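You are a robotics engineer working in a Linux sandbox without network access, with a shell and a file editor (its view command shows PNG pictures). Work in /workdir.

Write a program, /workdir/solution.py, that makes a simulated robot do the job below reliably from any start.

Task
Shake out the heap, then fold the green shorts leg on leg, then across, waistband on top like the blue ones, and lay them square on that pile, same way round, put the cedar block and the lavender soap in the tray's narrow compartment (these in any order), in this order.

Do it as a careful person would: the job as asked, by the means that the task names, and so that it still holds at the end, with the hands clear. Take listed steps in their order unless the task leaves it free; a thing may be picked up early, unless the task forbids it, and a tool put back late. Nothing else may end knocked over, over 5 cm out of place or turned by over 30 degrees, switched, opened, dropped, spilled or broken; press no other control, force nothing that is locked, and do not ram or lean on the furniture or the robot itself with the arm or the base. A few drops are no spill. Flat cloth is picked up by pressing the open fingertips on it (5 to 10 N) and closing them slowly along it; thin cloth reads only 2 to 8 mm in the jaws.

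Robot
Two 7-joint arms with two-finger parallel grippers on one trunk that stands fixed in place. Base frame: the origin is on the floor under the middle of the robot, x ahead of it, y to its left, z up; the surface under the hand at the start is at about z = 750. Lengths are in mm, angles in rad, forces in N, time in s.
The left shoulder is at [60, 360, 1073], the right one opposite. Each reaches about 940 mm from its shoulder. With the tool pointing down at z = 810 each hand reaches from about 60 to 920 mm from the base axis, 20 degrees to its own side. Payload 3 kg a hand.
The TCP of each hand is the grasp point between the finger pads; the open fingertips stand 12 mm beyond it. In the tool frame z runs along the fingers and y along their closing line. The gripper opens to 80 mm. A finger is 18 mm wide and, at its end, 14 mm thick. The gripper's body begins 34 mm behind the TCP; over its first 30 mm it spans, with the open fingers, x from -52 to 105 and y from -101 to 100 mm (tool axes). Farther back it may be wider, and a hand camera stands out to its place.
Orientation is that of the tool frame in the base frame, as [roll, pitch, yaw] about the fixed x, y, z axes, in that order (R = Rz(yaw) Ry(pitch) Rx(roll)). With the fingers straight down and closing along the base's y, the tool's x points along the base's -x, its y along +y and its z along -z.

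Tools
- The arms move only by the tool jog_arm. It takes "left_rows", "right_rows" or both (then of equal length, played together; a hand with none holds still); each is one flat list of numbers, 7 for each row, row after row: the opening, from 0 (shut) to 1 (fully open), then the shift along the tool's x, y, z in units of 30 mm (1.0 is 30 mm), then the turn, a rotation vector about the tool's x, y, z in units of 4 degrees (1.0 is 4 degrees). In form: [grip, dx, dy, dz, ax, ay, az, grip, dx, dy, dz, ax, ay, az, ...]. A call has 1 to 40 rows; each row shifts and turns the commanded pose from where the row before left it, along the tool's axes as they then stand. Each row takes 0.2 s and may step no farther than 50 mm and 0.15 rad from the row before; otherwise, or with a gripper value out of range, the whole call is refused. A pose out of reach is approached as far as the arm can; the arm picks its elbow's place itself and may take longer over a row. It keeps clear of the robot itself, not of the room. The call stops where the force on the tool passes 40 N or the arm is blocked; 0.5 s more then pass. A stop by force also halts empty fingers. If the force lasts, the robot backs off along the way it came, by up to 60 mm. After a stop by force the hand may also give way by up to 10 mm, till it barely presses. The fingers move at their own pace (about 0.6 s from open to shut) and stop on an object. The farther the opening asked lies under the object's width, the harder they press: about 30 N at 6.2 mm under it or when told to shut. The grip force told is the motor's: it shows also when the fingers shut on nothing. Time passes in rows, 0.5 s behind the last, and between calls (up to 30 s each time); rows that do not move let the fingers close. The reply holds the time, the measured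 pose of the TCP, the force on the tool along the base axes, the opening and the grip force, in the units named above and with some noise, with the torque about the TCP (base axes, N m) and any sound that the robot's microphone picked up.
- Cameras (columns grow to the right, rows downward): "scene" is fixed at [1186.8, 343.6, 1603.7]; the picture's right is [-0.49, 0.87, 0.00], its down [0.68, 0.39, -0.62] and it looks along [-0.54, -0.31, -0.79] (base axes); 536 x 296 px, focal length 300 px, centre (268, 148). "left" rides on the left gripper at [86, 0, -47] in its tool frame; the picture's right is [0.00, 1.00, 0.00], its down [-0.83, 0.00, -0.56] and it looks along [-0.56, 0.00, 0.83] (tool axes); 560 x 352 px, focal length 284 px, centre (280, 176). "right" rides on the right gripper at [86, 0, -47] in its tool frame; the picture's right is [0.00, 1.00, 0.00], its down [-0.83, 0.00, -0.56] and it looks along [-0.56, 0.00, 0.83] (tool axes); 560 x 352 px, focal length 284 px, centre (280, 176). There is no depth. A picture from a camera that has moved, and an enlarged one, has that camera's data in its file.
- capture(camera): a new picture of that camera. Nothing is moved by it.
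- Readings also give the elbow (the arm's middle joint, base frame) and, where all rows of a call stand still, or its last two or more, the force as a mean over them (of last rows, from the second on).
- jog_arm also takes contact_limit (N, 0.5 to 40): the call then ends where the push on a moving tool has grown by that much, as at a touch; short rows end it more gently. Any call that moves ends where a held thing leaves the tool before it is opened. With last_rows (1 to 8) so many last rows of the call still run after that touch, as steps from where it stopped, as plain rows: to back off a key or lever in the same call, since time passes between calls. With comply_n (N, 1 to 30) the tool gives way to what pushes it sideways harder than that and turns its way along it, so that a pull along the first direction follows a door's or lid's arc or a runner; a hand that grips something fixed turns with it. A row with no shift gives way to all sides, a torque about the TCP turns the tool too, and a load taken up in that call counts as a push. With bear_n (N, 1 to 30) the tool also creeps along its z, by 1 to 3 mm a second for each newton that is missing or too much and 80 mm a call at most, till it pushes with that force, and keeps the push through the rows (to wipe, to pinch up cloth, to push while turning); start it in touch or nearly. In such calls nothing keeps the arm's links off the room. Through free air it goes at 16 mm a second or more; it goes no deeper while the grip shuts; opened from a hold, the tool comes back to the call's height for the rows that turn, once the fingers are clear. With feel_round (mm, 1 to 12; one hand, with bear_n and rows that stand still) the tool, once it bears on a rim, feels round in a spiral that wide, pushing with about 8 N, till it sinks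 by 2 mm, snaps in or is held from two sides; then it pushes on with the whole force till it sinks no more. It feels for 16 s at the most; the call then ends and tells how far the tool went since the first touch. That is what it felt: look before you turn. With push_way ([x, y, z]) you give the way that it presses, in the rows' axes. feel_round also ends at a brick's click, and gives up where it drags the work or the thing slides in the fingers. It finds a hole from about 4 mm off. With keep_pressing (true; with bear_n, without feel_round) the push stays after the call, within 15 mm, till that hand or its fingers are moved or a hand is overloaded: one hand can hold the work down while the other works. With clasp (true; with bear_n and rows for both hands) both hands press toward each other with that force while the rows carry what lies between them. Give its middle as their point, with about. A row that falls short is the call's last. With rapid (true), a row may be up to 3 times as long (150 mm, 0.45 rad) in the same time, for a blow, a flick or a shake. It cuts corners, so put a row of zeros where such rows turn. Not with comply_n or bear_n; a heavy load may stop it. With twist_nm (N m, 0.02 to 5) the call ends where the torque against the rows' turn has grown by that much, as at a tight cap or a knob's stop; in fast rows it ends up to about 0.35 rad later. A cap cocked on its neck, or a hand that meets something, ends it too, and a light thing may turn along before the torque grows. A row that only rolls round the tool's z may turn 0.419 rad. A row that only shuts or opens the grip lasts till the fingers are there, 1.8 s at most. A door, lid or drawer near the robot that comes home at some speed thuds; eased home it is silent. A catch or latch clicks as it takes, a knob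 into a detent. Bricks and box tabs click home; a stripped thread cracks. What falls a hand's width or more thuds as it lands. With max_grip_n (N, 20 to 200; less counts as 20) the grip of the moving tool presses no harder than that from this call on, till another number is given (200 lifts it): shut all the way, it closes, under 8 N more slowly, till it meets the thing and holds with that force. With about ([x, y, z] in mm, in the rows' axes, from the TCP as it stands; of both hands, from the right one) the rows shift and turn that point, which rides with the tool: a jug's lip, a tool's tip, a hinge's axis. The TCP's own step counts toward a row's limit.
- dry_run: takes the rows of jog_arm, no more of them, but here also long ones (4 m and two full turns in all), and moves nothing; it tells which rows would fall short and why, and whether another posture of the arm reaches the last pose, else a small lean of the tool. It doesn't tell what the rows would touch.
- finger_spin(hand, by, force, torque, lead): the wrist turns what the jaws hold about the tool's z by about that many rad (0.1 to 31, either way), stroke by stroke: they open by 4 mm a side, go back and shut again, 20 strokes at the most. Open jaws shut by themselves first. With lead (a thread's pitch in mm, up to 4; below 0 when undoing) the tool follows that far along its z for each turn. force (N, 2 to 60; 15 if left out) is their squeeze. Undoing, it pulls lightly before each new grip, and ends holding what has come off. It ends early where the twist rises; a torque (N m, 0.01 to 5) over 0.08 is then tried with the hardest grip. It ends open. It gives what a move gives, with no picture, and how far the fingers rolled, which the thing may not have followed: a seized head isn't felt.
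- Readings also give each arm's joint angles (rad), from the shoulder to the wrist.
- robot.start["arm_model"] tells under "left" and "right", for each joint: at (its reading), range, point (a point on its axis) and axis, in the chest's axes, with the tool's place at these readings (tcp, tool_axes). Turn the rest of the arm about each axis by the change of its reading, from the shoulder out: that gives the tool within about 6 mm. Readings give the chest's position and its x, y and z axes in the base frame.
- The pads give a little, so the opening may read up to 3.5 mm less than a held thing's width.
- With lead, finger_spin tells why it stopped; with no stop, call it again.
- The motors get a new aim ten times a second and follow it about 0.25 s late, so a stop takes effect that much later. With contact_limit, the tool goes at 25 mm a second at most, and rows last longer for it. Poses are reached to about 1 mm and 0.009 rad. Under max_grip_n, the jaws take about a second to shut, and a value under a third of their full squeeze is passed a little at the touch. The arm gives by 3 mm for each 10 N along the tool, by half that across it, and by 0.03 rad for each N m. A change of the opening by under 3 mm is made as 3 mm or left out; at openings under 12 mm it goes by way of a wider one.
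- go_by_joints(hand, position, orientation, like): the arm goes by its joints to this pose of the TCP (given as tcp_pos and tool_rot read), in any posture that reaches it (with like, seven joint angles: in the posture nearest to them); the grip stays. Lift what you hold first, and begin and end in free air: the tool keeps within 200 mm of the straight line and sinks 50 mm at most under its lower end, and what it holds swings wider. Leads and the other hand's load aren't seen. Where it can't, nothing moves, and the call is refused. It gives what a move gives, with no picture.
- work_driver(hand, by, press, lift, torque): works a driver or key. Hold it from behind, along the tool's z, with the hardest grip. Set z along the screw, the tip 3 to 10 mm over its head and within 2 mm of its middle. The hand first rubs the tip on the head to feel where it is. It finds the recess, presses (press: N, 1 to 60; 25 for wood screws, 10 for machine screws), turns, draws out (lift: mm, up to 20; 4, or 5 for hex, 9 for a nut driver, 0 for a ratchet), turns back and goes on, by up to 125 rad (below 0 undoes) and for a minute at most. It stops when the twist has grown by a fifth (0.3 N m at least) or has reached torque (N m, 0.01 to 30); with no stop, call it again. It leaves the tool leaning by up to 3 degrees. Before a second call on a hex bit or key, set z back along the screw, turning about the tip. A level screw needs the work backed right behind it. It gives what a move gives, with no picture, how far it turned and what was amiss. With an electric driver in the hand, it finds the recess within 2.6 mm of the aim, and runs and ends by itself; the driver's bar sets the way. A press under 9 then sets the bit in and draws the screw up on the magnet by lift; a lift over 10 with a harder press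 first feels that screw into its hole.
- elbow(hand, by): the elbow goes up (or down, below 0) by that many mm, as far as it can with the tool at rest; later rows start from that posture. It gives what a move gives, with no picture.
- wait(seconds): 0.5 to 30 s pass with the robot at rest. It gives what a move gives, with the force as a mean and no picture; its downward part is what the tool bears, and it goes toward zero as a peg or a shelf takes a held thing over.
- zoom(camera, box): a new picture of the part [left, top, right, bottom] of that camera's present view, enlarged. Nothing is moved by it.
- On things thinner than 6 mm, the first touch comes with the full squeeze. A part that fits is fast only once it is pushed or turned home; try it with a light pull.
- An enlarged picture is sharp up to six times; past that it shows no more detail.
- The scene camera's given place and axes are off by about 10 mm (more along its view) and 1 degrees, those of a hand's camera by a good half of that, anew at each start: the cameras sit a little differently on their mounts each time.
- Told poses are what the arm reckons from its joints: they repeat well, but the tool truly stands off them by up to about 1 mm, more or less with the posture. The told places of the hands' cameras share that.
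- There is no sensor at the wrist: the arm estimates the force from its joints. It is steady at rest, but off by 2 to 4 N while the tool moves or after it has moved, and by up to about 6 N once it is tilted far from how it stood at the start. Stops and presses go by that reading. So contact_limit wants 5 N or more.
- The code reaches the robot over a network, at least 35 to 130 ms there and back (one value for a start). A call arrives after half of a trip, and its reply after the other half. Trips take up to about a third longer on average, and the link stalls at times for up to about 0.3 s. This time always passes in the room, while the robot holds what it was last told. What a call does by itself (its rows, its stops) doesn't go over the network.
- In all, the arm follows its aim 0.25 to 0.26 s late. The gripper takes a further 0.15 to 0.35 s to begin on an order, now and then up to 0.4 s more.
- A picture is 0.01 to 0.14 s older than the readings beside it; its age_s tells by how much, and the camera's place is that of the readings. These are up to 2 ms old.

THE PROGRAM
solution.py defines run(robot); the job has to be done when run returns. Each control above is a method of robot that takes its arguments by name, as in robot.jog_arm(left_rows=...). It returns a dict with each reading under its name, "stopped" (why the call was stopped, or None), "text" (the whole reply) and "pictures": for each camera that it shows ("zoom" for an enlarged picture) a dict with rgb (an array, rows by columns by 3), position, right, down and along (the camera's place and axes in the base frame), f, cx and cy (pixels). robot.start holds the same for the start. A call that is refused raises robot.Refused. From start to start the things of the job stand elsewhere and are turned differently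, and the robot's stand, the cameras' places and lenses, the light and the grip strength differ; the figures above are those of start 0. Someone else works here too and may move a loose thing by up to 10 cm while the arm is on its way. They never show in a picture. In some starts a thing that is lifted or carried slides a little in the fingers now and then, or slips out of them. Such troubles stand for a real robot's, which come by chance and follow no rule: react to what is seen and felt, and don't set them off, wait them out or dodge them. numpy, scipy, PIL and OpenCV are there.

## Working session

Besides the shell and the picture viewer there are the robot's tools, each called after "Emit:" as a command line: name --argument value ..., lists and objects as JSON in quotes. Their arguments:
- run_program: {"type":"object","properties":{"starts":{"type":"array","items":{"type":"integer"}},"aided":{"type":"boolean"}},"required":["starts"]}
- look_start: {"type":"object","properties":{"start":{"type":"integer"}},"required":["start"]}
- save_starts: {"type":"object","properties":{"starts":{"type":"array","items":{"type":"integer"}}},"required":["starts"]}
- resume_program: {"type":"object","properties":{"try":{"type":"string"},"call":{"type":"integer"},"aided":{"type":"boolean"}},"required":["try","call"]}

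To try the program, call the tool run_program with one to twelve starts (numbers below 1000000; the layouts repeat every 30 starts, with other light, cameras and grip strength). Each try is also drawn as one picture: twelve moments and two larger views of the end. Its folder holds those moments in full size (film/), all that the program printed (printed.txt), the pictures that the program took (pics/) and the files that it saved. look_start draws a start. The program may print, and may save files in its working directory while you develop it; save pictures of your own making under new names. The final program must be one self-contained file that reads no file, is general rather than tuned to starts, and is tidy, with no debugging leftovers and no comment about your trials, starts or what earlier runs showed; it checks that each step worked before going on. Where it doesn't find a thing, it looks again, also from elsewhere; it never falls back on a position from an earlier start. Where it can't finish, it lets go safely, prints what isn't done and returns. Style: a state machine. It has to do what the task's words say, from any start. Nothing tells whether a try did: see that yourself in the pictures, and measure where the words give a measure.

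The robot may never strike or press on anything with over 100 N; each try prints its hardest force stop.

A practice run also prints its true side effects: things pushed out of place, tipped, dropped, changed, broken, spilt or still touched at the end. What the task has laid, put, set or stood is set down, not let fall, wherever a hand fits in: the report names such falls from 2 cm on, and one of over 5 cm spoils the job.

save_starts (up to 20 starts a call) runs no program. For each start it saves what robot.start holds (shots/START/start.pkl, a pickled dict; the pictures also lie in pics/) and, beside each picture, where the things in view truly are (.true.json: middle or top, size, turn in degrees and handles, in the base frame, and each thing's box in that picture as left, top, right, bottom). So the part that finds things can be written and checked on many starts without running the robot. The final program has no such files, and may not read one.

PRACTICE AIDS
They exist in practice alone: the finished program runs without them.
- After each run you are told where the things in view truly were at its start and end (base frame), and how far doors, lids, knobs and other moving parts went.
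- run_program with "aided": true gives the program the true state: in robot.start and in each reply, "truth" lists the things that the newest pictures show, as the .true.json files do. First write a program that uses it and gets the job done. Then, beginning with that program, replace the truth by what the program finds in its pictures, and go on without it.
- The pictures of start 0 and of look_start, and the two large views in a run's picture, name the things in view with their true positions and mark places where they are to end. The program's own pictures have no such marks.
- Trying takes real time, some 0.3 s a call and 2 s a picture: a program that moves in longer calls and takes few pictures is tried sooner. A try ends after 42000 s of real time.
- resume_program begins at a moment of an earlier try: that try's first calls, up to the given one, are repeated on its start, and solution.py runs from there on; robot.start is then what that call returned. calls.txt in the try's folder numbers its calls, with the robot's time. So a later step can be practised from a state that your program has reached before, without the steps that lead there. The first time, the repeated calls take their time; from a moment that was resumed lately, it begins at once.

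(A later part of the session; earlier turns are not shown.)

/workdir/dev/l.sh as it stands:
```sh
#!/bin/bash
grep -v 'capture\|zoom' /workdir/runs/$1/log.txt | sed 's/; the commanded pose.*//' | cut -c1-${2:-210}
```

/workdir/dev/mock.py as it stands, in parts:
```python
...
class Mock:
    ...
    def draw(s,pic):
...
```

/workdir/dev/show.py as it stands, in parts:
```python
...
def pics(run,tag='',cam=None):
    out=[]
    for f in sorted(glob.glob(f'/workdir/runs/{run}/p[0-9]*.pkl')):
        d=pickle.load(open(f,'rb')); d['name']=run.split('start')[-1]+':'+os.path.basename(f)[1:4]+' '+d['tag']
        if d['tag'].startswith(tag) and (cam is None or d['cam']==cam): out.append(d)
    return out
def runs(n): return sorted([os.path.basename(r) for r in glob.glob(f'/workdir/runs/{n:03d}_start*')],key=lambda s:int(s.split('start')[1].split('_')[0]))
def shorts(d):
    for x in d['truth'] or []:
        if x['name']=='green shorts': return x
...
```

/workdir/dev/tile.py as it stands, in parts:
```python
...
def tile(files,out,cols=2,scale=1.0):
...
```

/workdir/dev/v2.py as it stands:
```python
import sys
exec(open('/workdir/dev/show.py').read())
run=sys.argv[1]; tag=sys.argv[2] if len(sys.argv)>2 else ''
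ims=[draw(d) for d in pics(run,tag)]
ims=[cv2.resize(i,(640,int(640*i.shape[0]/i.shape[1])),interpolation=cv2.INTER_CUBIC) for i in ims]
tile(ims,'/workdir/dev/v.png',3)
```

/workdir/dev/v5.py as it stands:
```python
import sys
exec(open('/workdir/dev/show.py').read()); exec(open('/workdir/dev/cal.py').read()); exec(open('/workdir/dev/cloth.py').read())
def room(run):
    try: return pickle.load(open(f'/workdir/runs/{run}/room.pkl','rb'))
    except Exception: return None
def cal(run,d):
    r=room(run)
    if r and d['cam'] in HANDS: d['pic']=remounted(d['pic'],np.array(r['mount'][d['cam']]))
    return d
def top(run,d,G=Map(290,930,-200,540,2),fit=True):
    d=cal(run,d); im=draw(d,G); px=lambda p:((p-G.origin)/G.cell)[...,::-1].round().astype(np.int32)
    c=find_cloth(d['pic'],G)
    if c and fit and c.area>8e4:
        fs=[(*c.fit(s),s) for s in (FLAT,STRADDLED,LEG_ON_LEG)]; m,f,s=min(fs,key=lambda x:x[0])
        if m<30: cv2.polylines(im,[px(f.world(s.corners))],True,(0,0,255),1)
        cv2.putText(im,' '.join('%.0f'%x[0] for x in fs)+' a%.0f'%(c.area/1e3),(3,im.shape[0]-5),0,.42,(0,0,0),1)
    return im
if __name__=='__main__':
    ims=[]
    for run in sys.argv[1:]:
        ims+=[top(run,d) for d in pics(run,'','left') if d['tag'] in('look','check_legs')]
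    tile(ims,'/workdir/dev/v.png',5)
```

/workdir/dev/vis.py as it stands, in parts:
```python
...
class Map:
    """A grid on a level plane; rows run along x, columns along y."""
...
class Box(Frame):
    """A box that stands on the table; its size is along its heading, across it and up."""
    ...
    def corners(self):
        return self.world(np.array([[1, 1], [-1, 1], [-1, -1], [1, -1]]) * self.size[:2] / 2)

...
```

```bash
cd /workdir; dev/l.sh 011_start1 230; python3 dev/v2.py 011_start1
```

```text
[1 210.5s 4r] look L(670 184 1262) g80.2 f(-1 1 1) R(533 -340 1126) g79.8 f(1 -1 -1) | 389 373 761 / 392 -118 766 / 805 -8 752 / 773 332 757 / 718 161 752 0.78 796.0 
  # legs {'left': (array([778.5, 333.4]), np.float64(40.0532559763283), array([0., 0.])), 'right': (array([412.8, 393.6]), np.float64(245.72162853438218), array([ 8.2, 18.2]))} {'left': -72.93452500235344, 'right': -40.0}
[3 214.6s 10r] fold_legs L(807 416 915) g76.0 f(0 -1 0) R(533 -340 1126) g79.8 f(1 -0 -0) | 389 373 761 / 392 -118 766 / 805 -8 752 / 773 332 757 / 718 161 752 0.78 796.0 
  # aim left [801.5 352.7] [797.1 342.5] [-0.8 -0.6]
[5 218.8s 14r] fold_legs L(807 416 916) g76.0 f(-0 -1 1) R(361 253 879) g79.8 f(-1 0 -0) | 389 373 761 / 392 -118 766 / 805 -8 752 / 773 332 757 / 718 161 752 0.78 796.0 
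[6 220.9s 17r] fold_legs L(773 324 836) g76.0 f(1 0 0) R(411 390 839) g75.6 f(0 -2 -1) | 389 373 761 / 392 -118 766 / 805 -8 752 / 773 332 757 / 718 161 752 0.78 796.0 
[7 222.2s 23r] fold_legs L(773 323 774) g76.0 f(-0 0 1) R(410 385 775) g75.6 f(0 0 -0) | 389 373 761 / 392 -118 766 / 805 -8 752 / 771 335 755 / 718 161 752 0.78 786.0 
[8 226.9s 67r] fold_legs L(772 323 766) g8.4 f(-7 1 8) R(416 389 768) g6.1 f(6 -1 4) | 396 379 768 / 392 -118 766 / 810 8 753 / 754 313 760 / 716 168 753 0.76 788.0 
[9 231.6s 130r] fold_legs L(792 4 777) g4.2 f(-15 -4 1) R(410 -103 780) g6.5 f(14 6 5) | 378 -112 781 / 390 -133 760 / 809 17 751 / 769 23 758 / 678 135 772 0.39 799.0 
[11 234.6s 171r] fold_legs L(789 2 776) g35.7 f(-1 -1 0) R(413 -101 783) g36.1 f(-1 -1 1) | 382 -108 781 / 390 -133 758 / 813 21 751 / 767 21 768 / 676 136 771 0.39 804.0 
[12 238.1s 192r] check_legs L(669 185 1258) g79.8 f(0 -1 1) R(530 -340 1120) g79.4 f(1 -1 -1) | 366 -100 764 / 390 -133 758 / 813 20 751 / 767 16 772 / 676 136 771 0.39 802.0 
  # leg on leg 13.451 [800.5 158.6] 2.314 96584.0
  # across -5.463 {'left': np.float64(-42.87426098698096), 'right': np.float64(-256.98237501710713)} {'left': (array([533.7,  86.9]), np.float64(-87.68553972071467), array([ 0., -0.])), 'right': (array([540.9, -91.1]), np.float64(
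[16 240.2s 196r] fold_across L(534 86 834) g75.6 f(-1 -1 3) R(535 -90 832) g75.6 f(-1 -1 2) | 366 -100 764 / 390 -133 758 / 813 20 751 / 767 16 772 / 676 136 771 0.39 802.0 
[17 241.4s 202r] fold_across L(535 86 772) g76.0 f(1 0 2) R(536 -91 770) g75.6 f(-1 -2 4) | 368 -102 767 / 391 -133 758 / 813 20 751 / 767 15 773 / 675 136 769 0.39 804.0 
[18 247.6s 278r] fold_across L(537 86 773) g11.4 f(2 -1 8) R(536 -90 769) g4.6 f(-1 -0 9) | 394 -109 771 / 411 -133 759 / 799 38 752 / 755 17 779 / 645 136 768 0.36 809.0 
[19 250.1s 306r] fold_across L(535 88 1089) g7.2 f(1 -0 -1) R(541 -89 1090) g4.6 f(-0 -0 -0) | 500 -67 932 / 529 -111 924 / 533 36 815 / 617 13 857 / 565 125 972 0.12 1101.0 
[21 255.2s 355r] lay_on_pile L(357 -256 1092) g7.2 f(1 -2 1) R(355 -435 1093) g4.2 f(-0 0 -0) | 330 -406 933 / 351 -456 927 / 355 -309 818 / 430 -338 858 / 393 -231 981 0.11 1107.0 
[23 257.6s 390r] lay_on_pile L(432 -258 816) g9.1 f(6 -2 11) R(433 -438 813) g4.6 f(3 -0 6) | 538 -418 791 / 567 -467 797 / 701 -298 797 / 647 -342 820 / 540 -217 795 0.25 842.0 
[25 260.0s 425r] lay_on_pile L(432 -259 818) g30.4 f(1 -1 1) R(433 -438 815) g30.4 f(0 -1 -0) | 539 -417 791 / 567 -466 797 / 701 -297 797 / 648 -340 821 / 541 -217 792 0.25 842.0 
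[26 261.9s 446r] lay_on_pile L(386 -257 844) g30.4 f(1 -2 1) R(387 -438 845) g30.4 f(1 -1 0) | 539 -417 791 / 567 -466 797 / 701 -298 797 / 649 -336 821 / 541 -217 792 0.25 839.0 
[27 264.3s 454r] check_pile L(455 193 1262) g80.2 f(0 1 1) R(535 -339 1125) g79.4 f(-1 -2 1) | 539 -417 791 / 567 -466 797 / 701 -298 797 / 649 -336 820 / 541 -217 792 0.25 839.0 
  # packet [-281.6 -225.4] [25.9 39.5] 57525.75
[31 266.3s 457r] stow L(455 192 1262) g80.2 f(-1 0 0) R(721 -176 999) g79.4 f(-1 -0 -1) | 539 -417 791 / 567 -466 797 / 701 -298 797 / 649 -336 820 / 541 -217 792 0.25 839.0 
  # carry cedar block [ 778.5 -204.7] 67.582 {'take': Way([ 778. -205.  767.],68,[-4. -9.],0.7), 'put': Way([ 511. -187.  773.],90,[ -0. -10.],None)}
[33 267.9s 459r] stow L(456 193 1261) g80.2 f(-0 -1 -0) R(770 -140 913) g55.5 f(-0 0 -1) | 539 -417 791 / 567 -466 797 / 701 -298 797 / 649 -336 820 / 541 -217 792 0.25 839.0 
  # seen (array([ 778.5, -206.1]), 67.99578623961965)
[35 270.0s 462r] stow L(456 193 1261) g80.2 f(-1 -0 1) R(779 -207 793) g55.5 f(-2 -1 1) | 539 -417 791 / 567 -466 797 / 701 -298 797 / 649 -336 820 / 541 -217 792 0.25 839.0 
[36 271.8s 464r] stow L(456 193 1261) g80.2 f(-1 -1 1) R(779 -207 764) g55.5 f(-1 0 -0) | 539 -417 791 / 567 -466 797 / 701 -298 797 / 649 -336 820 / 541 -217 792 0.25 839.0 
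[37 273.6s 467r] stow L(456 193 1261) g80.2 f(-1 -0 1) R(779 -207 764) g39.9 f(-1 0 -0) | 539 -417 791 / 567 -466 797 / 701 -298 797 / 649 -336 820 / 541 -217 792 0.25 839.0 
[38 277.1s 483r] stow L(455 192 1261) g80.2 f(-1 -0 0) R(512 -187 802) g39.9 f(-1 -1 -2) | 539 -417 791 / 567 -466 797 / 701 -298 797 / 649 -336 820 / 541 -217 792 0.25 839.0 
[40 279.8s 505r] stow L(456 193 1261) g80.2 f(-1 0 0) R(512 -188 771) g39.9 f(-0 1 -0) | 539 -417 791 / 567 -466 797 / 701 -298 797 / 649 -336 820 / 541 -217 792 0.25 839.0 stopped in row 9 (right hand): the force on the tool chan
[41 281.0s 507r] stow L(456 193 1261) g80.2 f(-1 0 0) R(512 -188 771) g55.9 f(0 1 -1) | 539 -417 791 / 567 -466 797 / 701 -298 797 / 649 -336 820 / 541 -217 792 0.25 839.0 
[42 282.2s 509r] stow L(456 192 1261) g80.2 f(-0 0 1) R(511 -188 873) g55.9 f(0 -0 -0) | 539 -417 791 / 567 -466 797 / 701 -298 797 / 649 -336 820 / 541 -217 792 0.25 839.0 
[44 283.7s 511r] stow L(456 192 1262) g80.2 f(-0 -1 1) R(719 -178 1003) g80.2 f(0 0 0) | 539 -417 791 / 567 -466 797 / 701 -298 797 / 649 -336 820 / 541 -217 792 0.25 839.0 
  # carry lavender soap [ 783.1 -305.2] 85.854 {'take': Way([ 783. -305.  767.],176,[10. -1.],1.0), 'put': Way([ 631. -187.  773.],90,[ -0. -10.],None)}
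[46 286.4s 514r] stow L(456 192 1261) g80.2 f(-0 1 1) R(718 -301 917) g80.2 f(-2 0 -0) | 539 -417 791 / 567 -466 797 / 701 -298 797 / 649 -336 820 / 541 -217 792 0.25 839.0 
  # seen (array([ 782.5, -306.6]), 83.69887926054679)
[48 288.8s 517r] stow L(456 192 1261) g80.2 f(-0 -0 0) R(783 -308 797) g80.2 f(-1 1 1) | 539 -417 791 / 567 -466 797 / 701 -298 797 / 649 -336 820 / 541 -217 792 0.25 839.0 
[49 290.6s 519r] stow L(456 192 1261) g80.2 f(-1 0 -0) R(782 -308 767) g80.2 f(0 -1 1) | 539 -417 791 / 567 -466 797 / 701 -298 797 / 649 -336 820 / 541 -217 792 0.25 839.0 
[50 292.5s 522r] stow L(456 192 1261) g80.2 f(-1 0 -0) R(782 -307 767) g66.1 f(1 -0 1) | 539 -417 791 / 567 -466 797 / 701 -298 797 / 649 -336 820 / 541 -217 792 0.25 839.0 
[51 296.4s 533r] stow L(456 192 1261) g80.2 f(-0 0 0) R(631 -188 804) g66.1 f(0 -0 -2) | 539 -417 791 / 567 -466 797 / 701 -297 797 / 649 -336 820 / 541 -217 791 0.25 839.0 
[53 299.1s 564r] stow L(456 192 1261) g80.2 f(-1 0 1) R(631 -186 776) g66.1 f(-2 2 2) | 539 -417 791 / 567 -466 797 / 700 -292 799 / 649 -330 822 / 541 -214 785 0.25 840.0 stopped in row 9 (right hand): the force on the tool chang
[54 300.3s 578r] stow L(456 192 1261) g80.2 f(-1 0 1) R(631 -188 775) g80.2 f(-2 -1 -0) | 539 -417 791 / 567 -466 797 / 700 -292 799 / 649 -330 822 / 539 -217 785 0.25 839.0 
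[55 301.5s 591r] stow L(456 192 1261) g80.2 f(-0 0 2) R(631 -188 872) g80.2 f(-2 -1 -1) | 539 -417 791 / 567 -466 797 / 700 -292 799 / 649 -330 822 / 539 -215 787 0.25 840.0 
[57 303.6s 594r] finish L(456 192 1261) g80.2 f(0 0 1) R(534 -342 1126) g80.2 f(-0 -1 -0) | 539 -417 791 / 567 -466 797 / 700 -292 799 / 649 -330 822 / 539 -215 787 0.25 840.0 
```

View /workdir/dev/v.png

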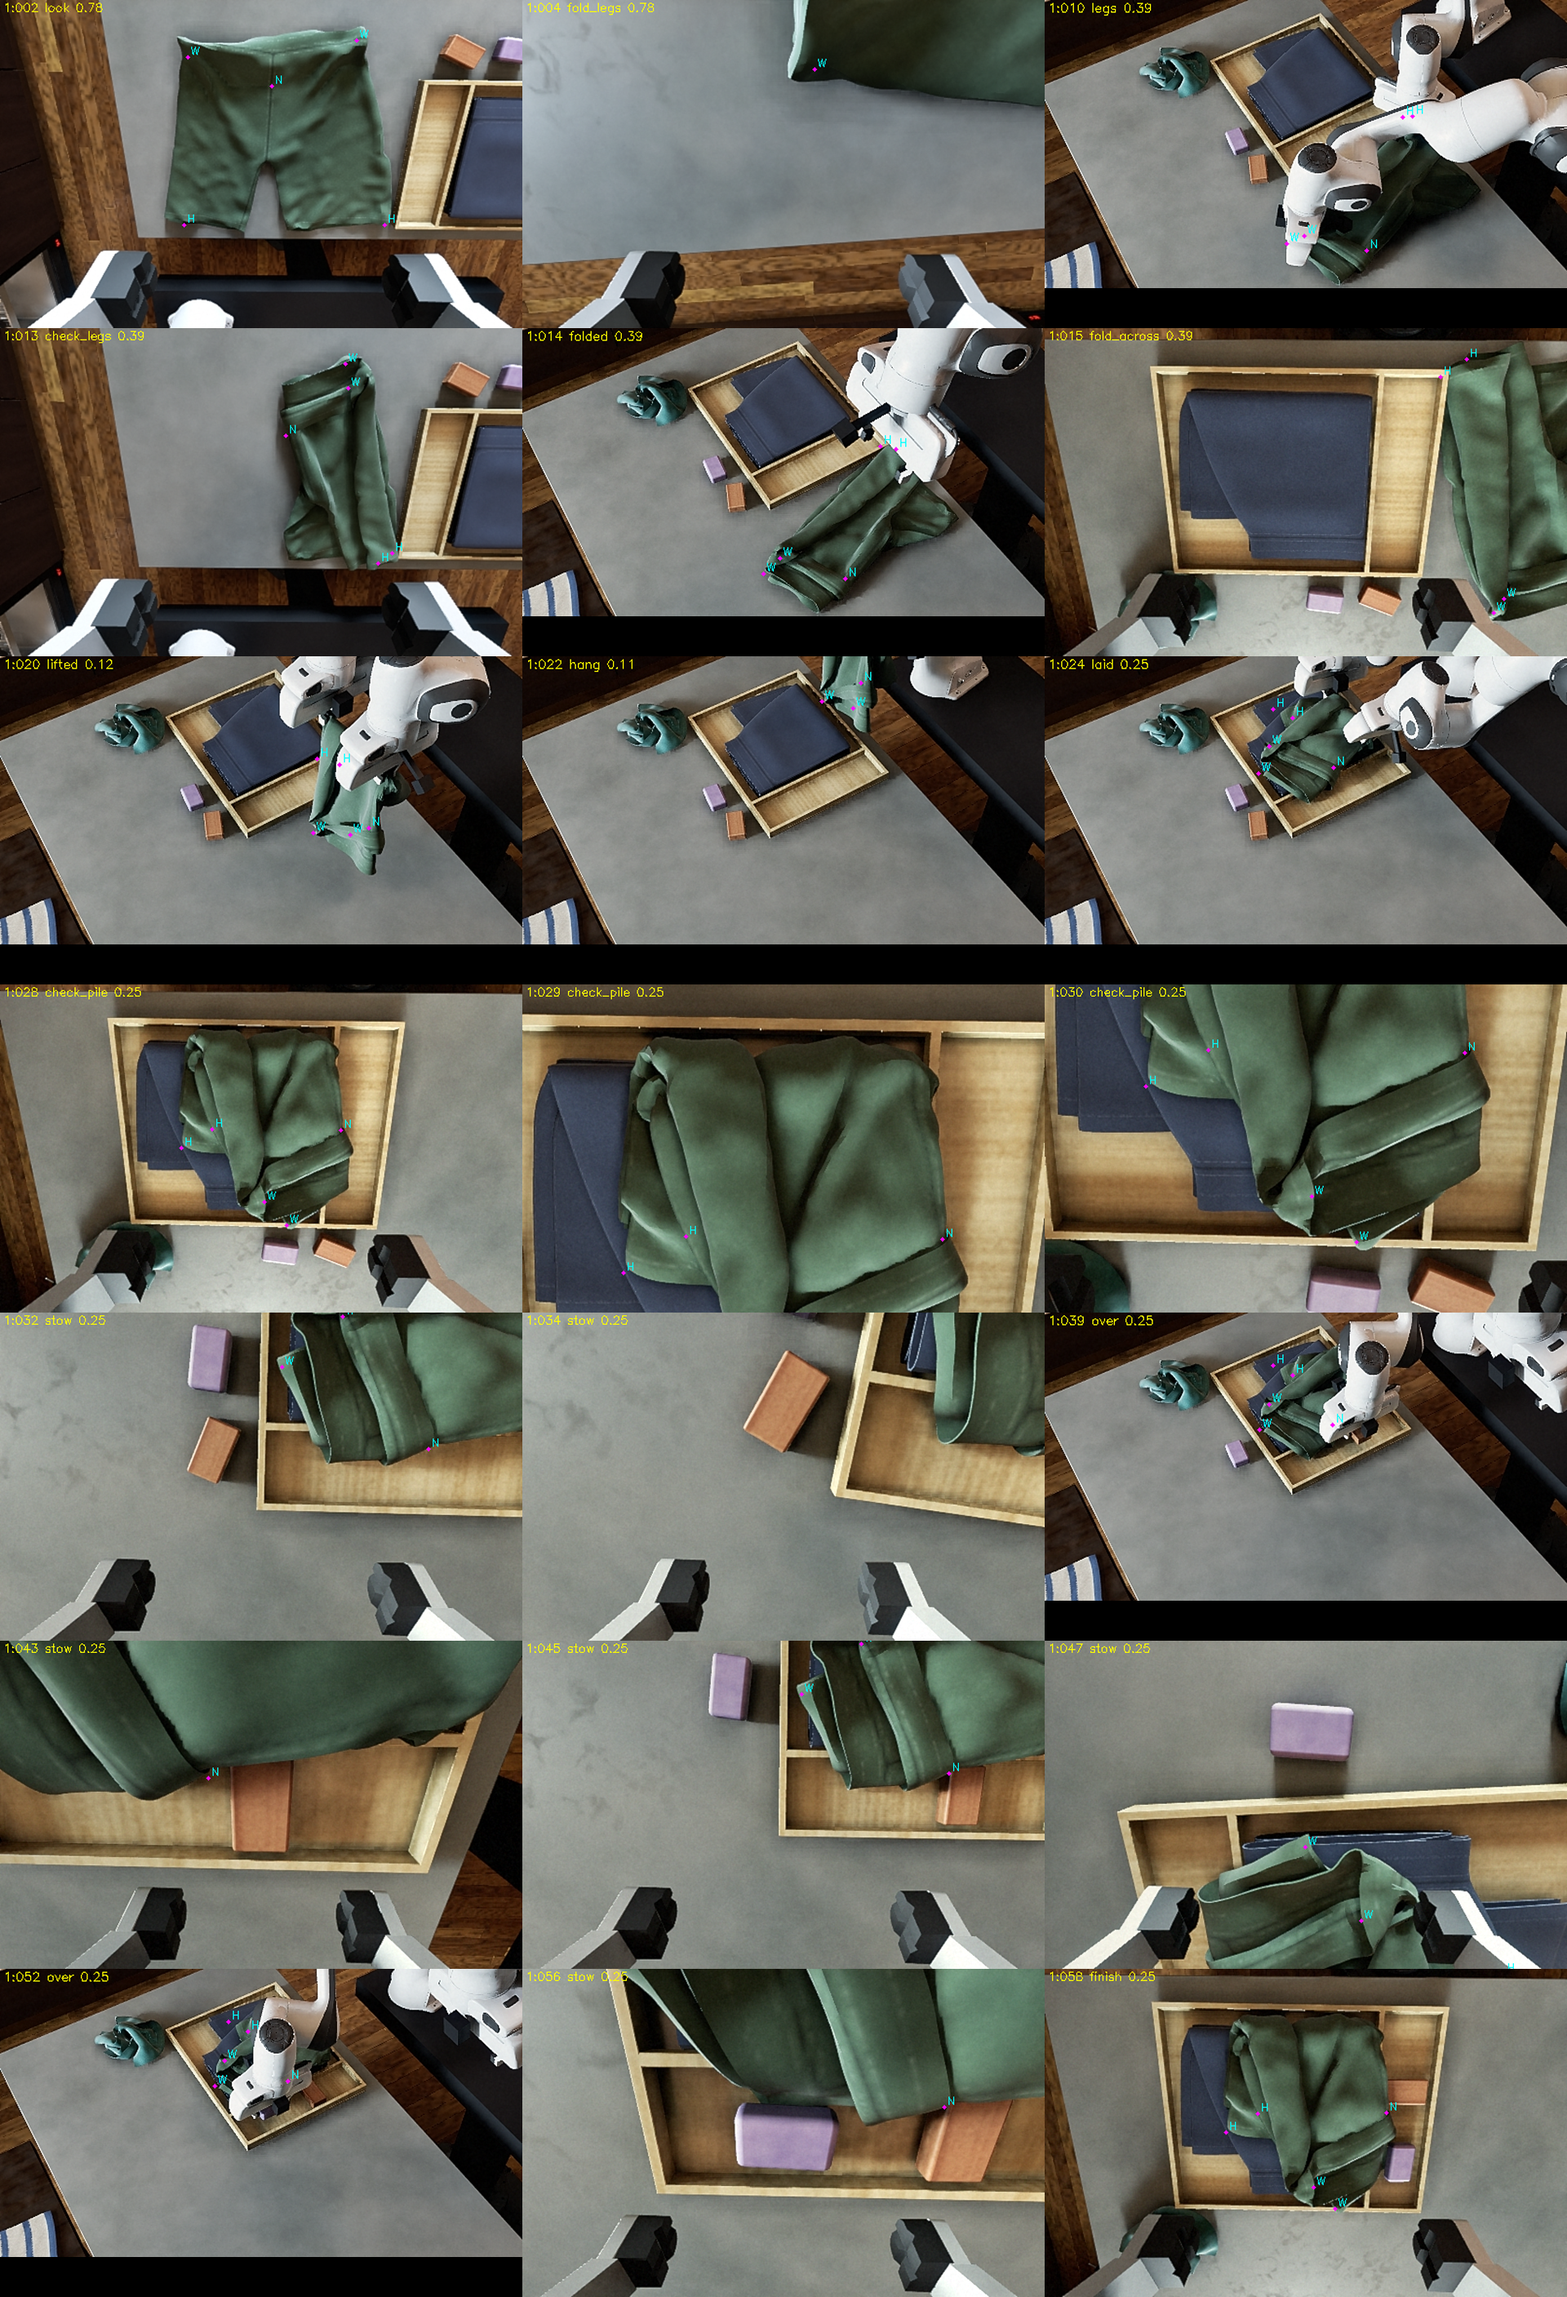

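```bash
cd /workdir; cat > /tmp/a.py <<'E'
exec(open('/workdir/dev/v5.py').read().split("if __name__")[0])
ims=[]
for n in (6,8):
    for run in runs(n):
        ds=pics(run,'','left')
        ds=[d for d in ds if shorts(d) and shorts(d)['lies_open']>0.5 and d['pic']['position'][2]>1200 and d['pic']['f']<400]
        print(run,[(d['name'],shorts(d)['lies_open']) for d in ds])
        ims+=[top(run,d) for d in ds]
tile(ims,'/workdir/dev/v.png',5)
E
python3 /tmp/a.py
```

```text
006_start0 [('0:035 lookHH', 0.58), ('0:039 lookHH', 0.58)]
006_start1 [('1:027 lookHH', 0.66), ('1:031 lookHH', 0.66)]
006_start2 [('2:044 lookWW', 0.53), ('2:048 lookWW', 0.53)]
006_start3 []
006_start4 []
006_start6 [('6:027 lookHH', 0.61), ('6:031 lookHH', 0.61), ('6:044 lookWW', 0.65), ('6:048 lookWW', 0.65)]
006_start7 []
006_start9 []
006_start11 []
006_start12 [('12:035 lookHH', 0.61), ('12:039 lookHH', 0.61)]
006_start14 []
006_start16 []
008_start0 []
008_start2 []
008_start3 []
008_start5 []
008_start8 []
008_start10 []
008_start11 []
008_start13 []
008_start17 []
008_start23 []
008_start26 []
008_start29 []
```

View /workdir/dev/v.png

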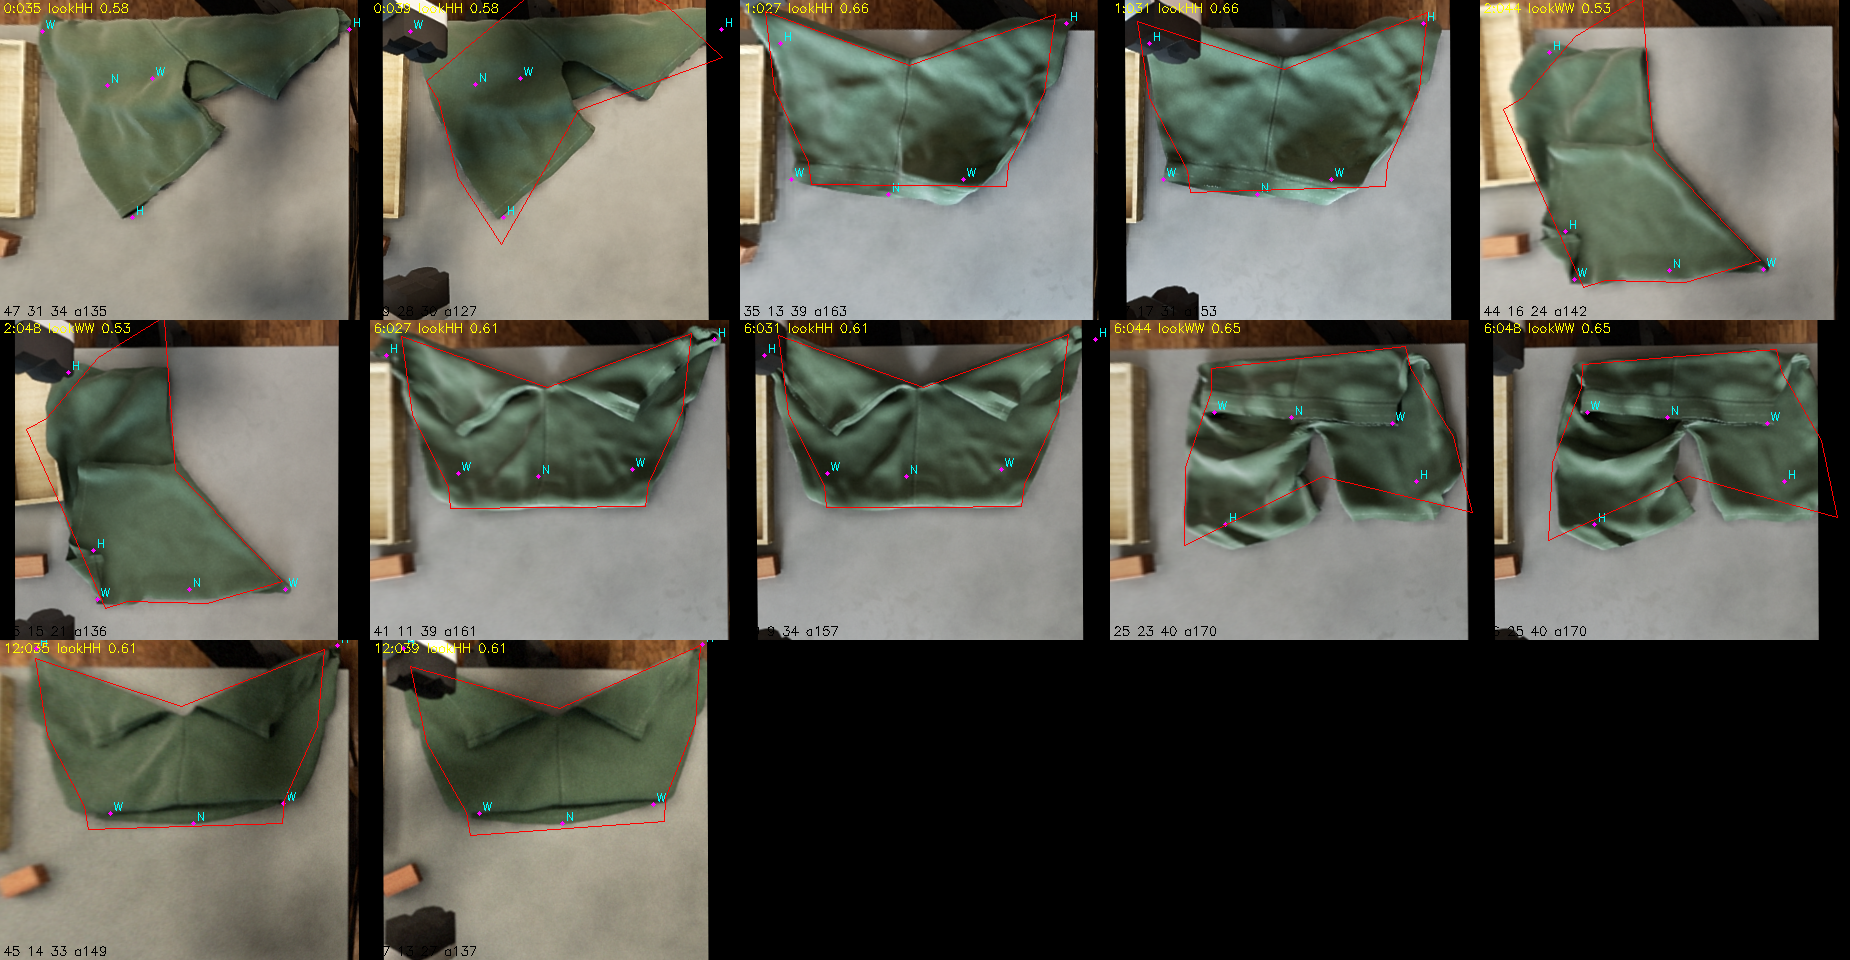

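```bash
cd /workdir; cat > /tmp/a.py <<'E'
exec(open('/workdir/dev/v5.py').read().split("if __name__")[0])
ds=pics('011_start1')
for d in (ds[0],ds[5],ds[-1]):
    print(d['name'])
    for t in d['truth']:
        if 'shorts' in t['name'] or 'tray' in t['name']: print('  ',t)
G=Map(360,760,-600,-120,0.6)
ims=[]
for d,z in((ds[5],786),(ds[-1],800)):
    d=cal('011_start1',d); im=draw(d,G,z); px=lambda p:((np.array(p)-G.origin)/G.cell)[...,::-1].round().astype(np.int32)
    for t in d['truth']:
        if 'shorts' in t['name']: cv2.polylines(im,[px(Box(t['centre'],t.get('yaw',0),t['size']).corners())],True,(0,0,255),1)
    ims.append(im)
tile(ims,'/workdir/dev/v.png',2)
E
python3 /tmp/a.py
```

```text
1:002 look
   {'name': 'green shorts', 'centre': [606.0, 167.0, 757.0], 'corners': [[822.0, -7.0, 754.0], [800.0, 344.0, 792.0], [404.0, 422.0, 752.0], [390.0, -118.0, 752.0]], 'top_z': 796.0, 'own_corners': [[389.0, 373.0, 761.0], [392.0, -118.0, 766.0], [805.0, -8.0, 752.0], [773.0, 332.0, 757.0]], 'lies_open': 0.78, 'neck': [718.0, 161.0, 752.0]}
   {'name': "tray's narrow compartment", 'top': [556.0, -186.0, 756.0], 'size': [86.0, 324.0], 'yaw': -90.0}
   {'name': 'folded blue shorts', 'centre': [555.0, -400.0, 780.0], 'size': [317.0, 278.0, 16.0], 'yaw': -90.0, 'tilt': 0, 'foot_top_z': [772.0, 788.0]}
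   {'name': 'folded blue shorts', 'centre': [539.0, -412.0, 764.0], 'size': [317.0, 278.0, 16.0], 'yaw': -91.0, 'tilt': 0, 'foot_top_z': [753.0, 774.0]}
   {'name': 'pine linen tray', 'centre': [555.0, -355.0, 762.0], 'size': [440.0, 340.0, 24.0], 'yaw': -90.0, 'tilt': 0, 'foot_top_z': [750.0, 774.0]}
1:015 fold_across
   {'name': 'green shorts', 'centre': [586.0, 10.0, 761.0], 'corners': [[815.0, 3.0, 771.0], [771.0, 151.0, 759.0], [368.0, 122.0, 752.0], [380.0, -130.0, 766.0]], 'top_z': 802.0, 'own_corners': [[366.0, -100.0, 764.0], [390.0, -133.0, 758.0], [813.0, 20.0, 751.0], [767.0, 16.0, 772.0]], 'lies_open': 0.39, 'neck': [676.0, 136.0, 771.0]}
   {'name': "tray's narrow compartment", 'top': [556.0, -187.0, 756.0], 'size': [86.0, 324.0], 'yaw': -90.0}
   {'name': 'folded blue shorts', 'centre': [555.0, -400.0, 780.0], 'size': [317.0, 278.0, 16.0], 'yaw': -90.0, 'tilt': 0, 'foot_top_z': [772.0, 788.0]}
   {'name': 'folded blue shorts', 'centre': [539.0, -412.0, 764.0], 'size': [317.0, 278.0, 16.0], 'yaw': -91.0, 'tilt': 0, 'foot_top_z': [753.0, 774.0]}
   {'name': 'pine linen tray', 'centre': [554.0, -356.0, 762.0], 'size': [440.0, 340.0, 24.0], 'yaw': -90.0, 'tilt': 0, 'foot_top_z': [750.0, 774.0]}
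1:058 finish
   {'name': 'green shorts', 'centre': [525.0, -331.0, 802.0], 'corners': [[672.0, -364.0, 810.0], [639.0, -190.0, 759.0], [423.0, -240.0, 798.0], [426.0, -453.0, 802.0]], 'top_z': 840.0, 'own_corners': [[539.0, -417.0, 791.0], [567.0, -466.0, 797.0], [700.0, -292.0, 799.0], [649.0, -330.0, 822.0]], 'lies_open': 0.25, 'neck': [539.0, -215.0, 787.0]}
   {'name': "tray's narrow compartment", 'top': [556.0, -187.0, 756.0], 'size': [86.0, 324.0], 'yaw': -90.0}
   {'name': 'folded blue shorts', 'centre': [555.0, -400.0, 780.0], 'size': [317.0, 278.0, 16.0], 'yaw': -90.0, 'tilt': 0, 'foot_top_z': [772.0, 788.0]}
   {'name': 'folded blue shorts', 'centre': [539.0, -412.0, 764.0], 'size': [317.0, 278.0, 16.0], 'yaw': -91.0, 'tilt': 0, 'foot_top_z': [753.0, 774.0]}
   {'name': 'pine linen tray', 'centre': [554.0, -356.0, 762.0], 'size': [440.0, 340.0, 24.0], 'yaw': -90.0, 'tilt': 0, 'foot_top_z': [750.0, 774.0]}Traceback (most recent call last):
  File "/tmp/a.py", line 12, in <module>
    if 'shorts' in t['name']: cv2.polylines(im,[px(Box(t['centre'],t.get('yaw',0),t['size']).corners())],True,(0,0,255),1)
                                                                                  ~^^^^^^^^
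KeyError: 'size'
```

View /workdir/dev/v.png

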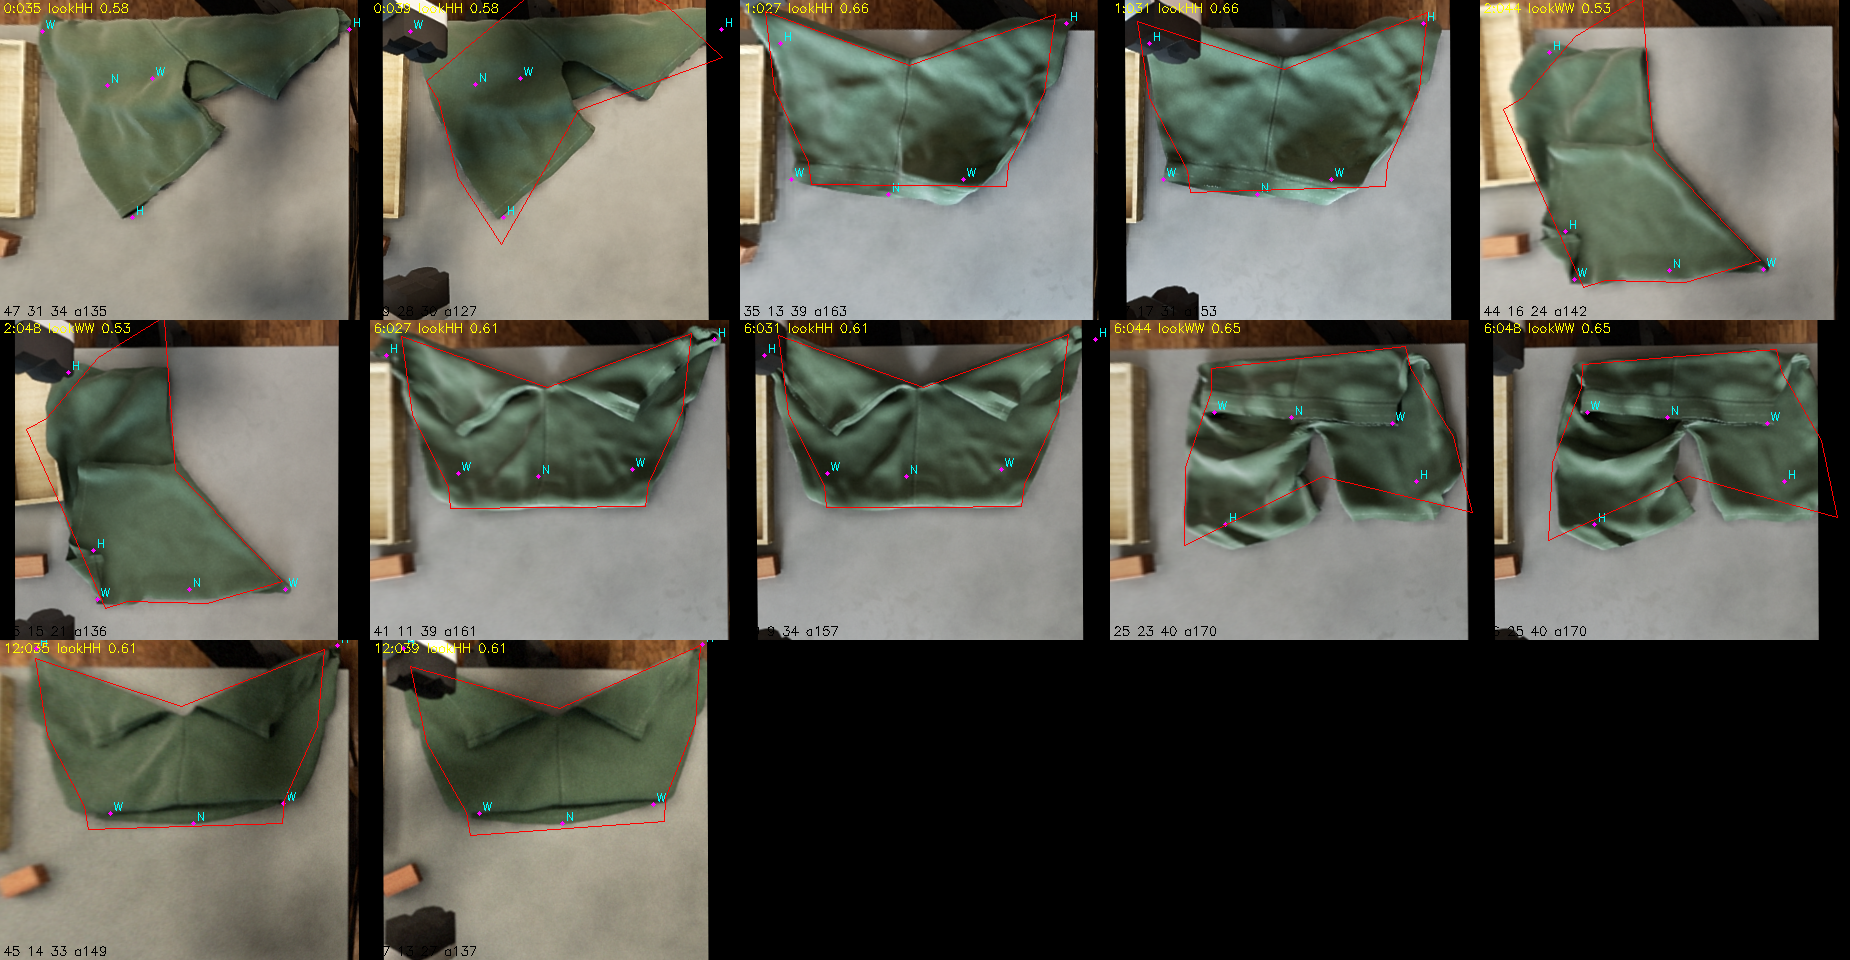

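```bash
cd /workdir; sed -i "s/if 'shorts' in t\['name'\]: cv2/if 'blue' in t['name']: cv2/" /tmp/a.py; python3 /tmp/a.py >/dev/null
```

```text
(no output)
```

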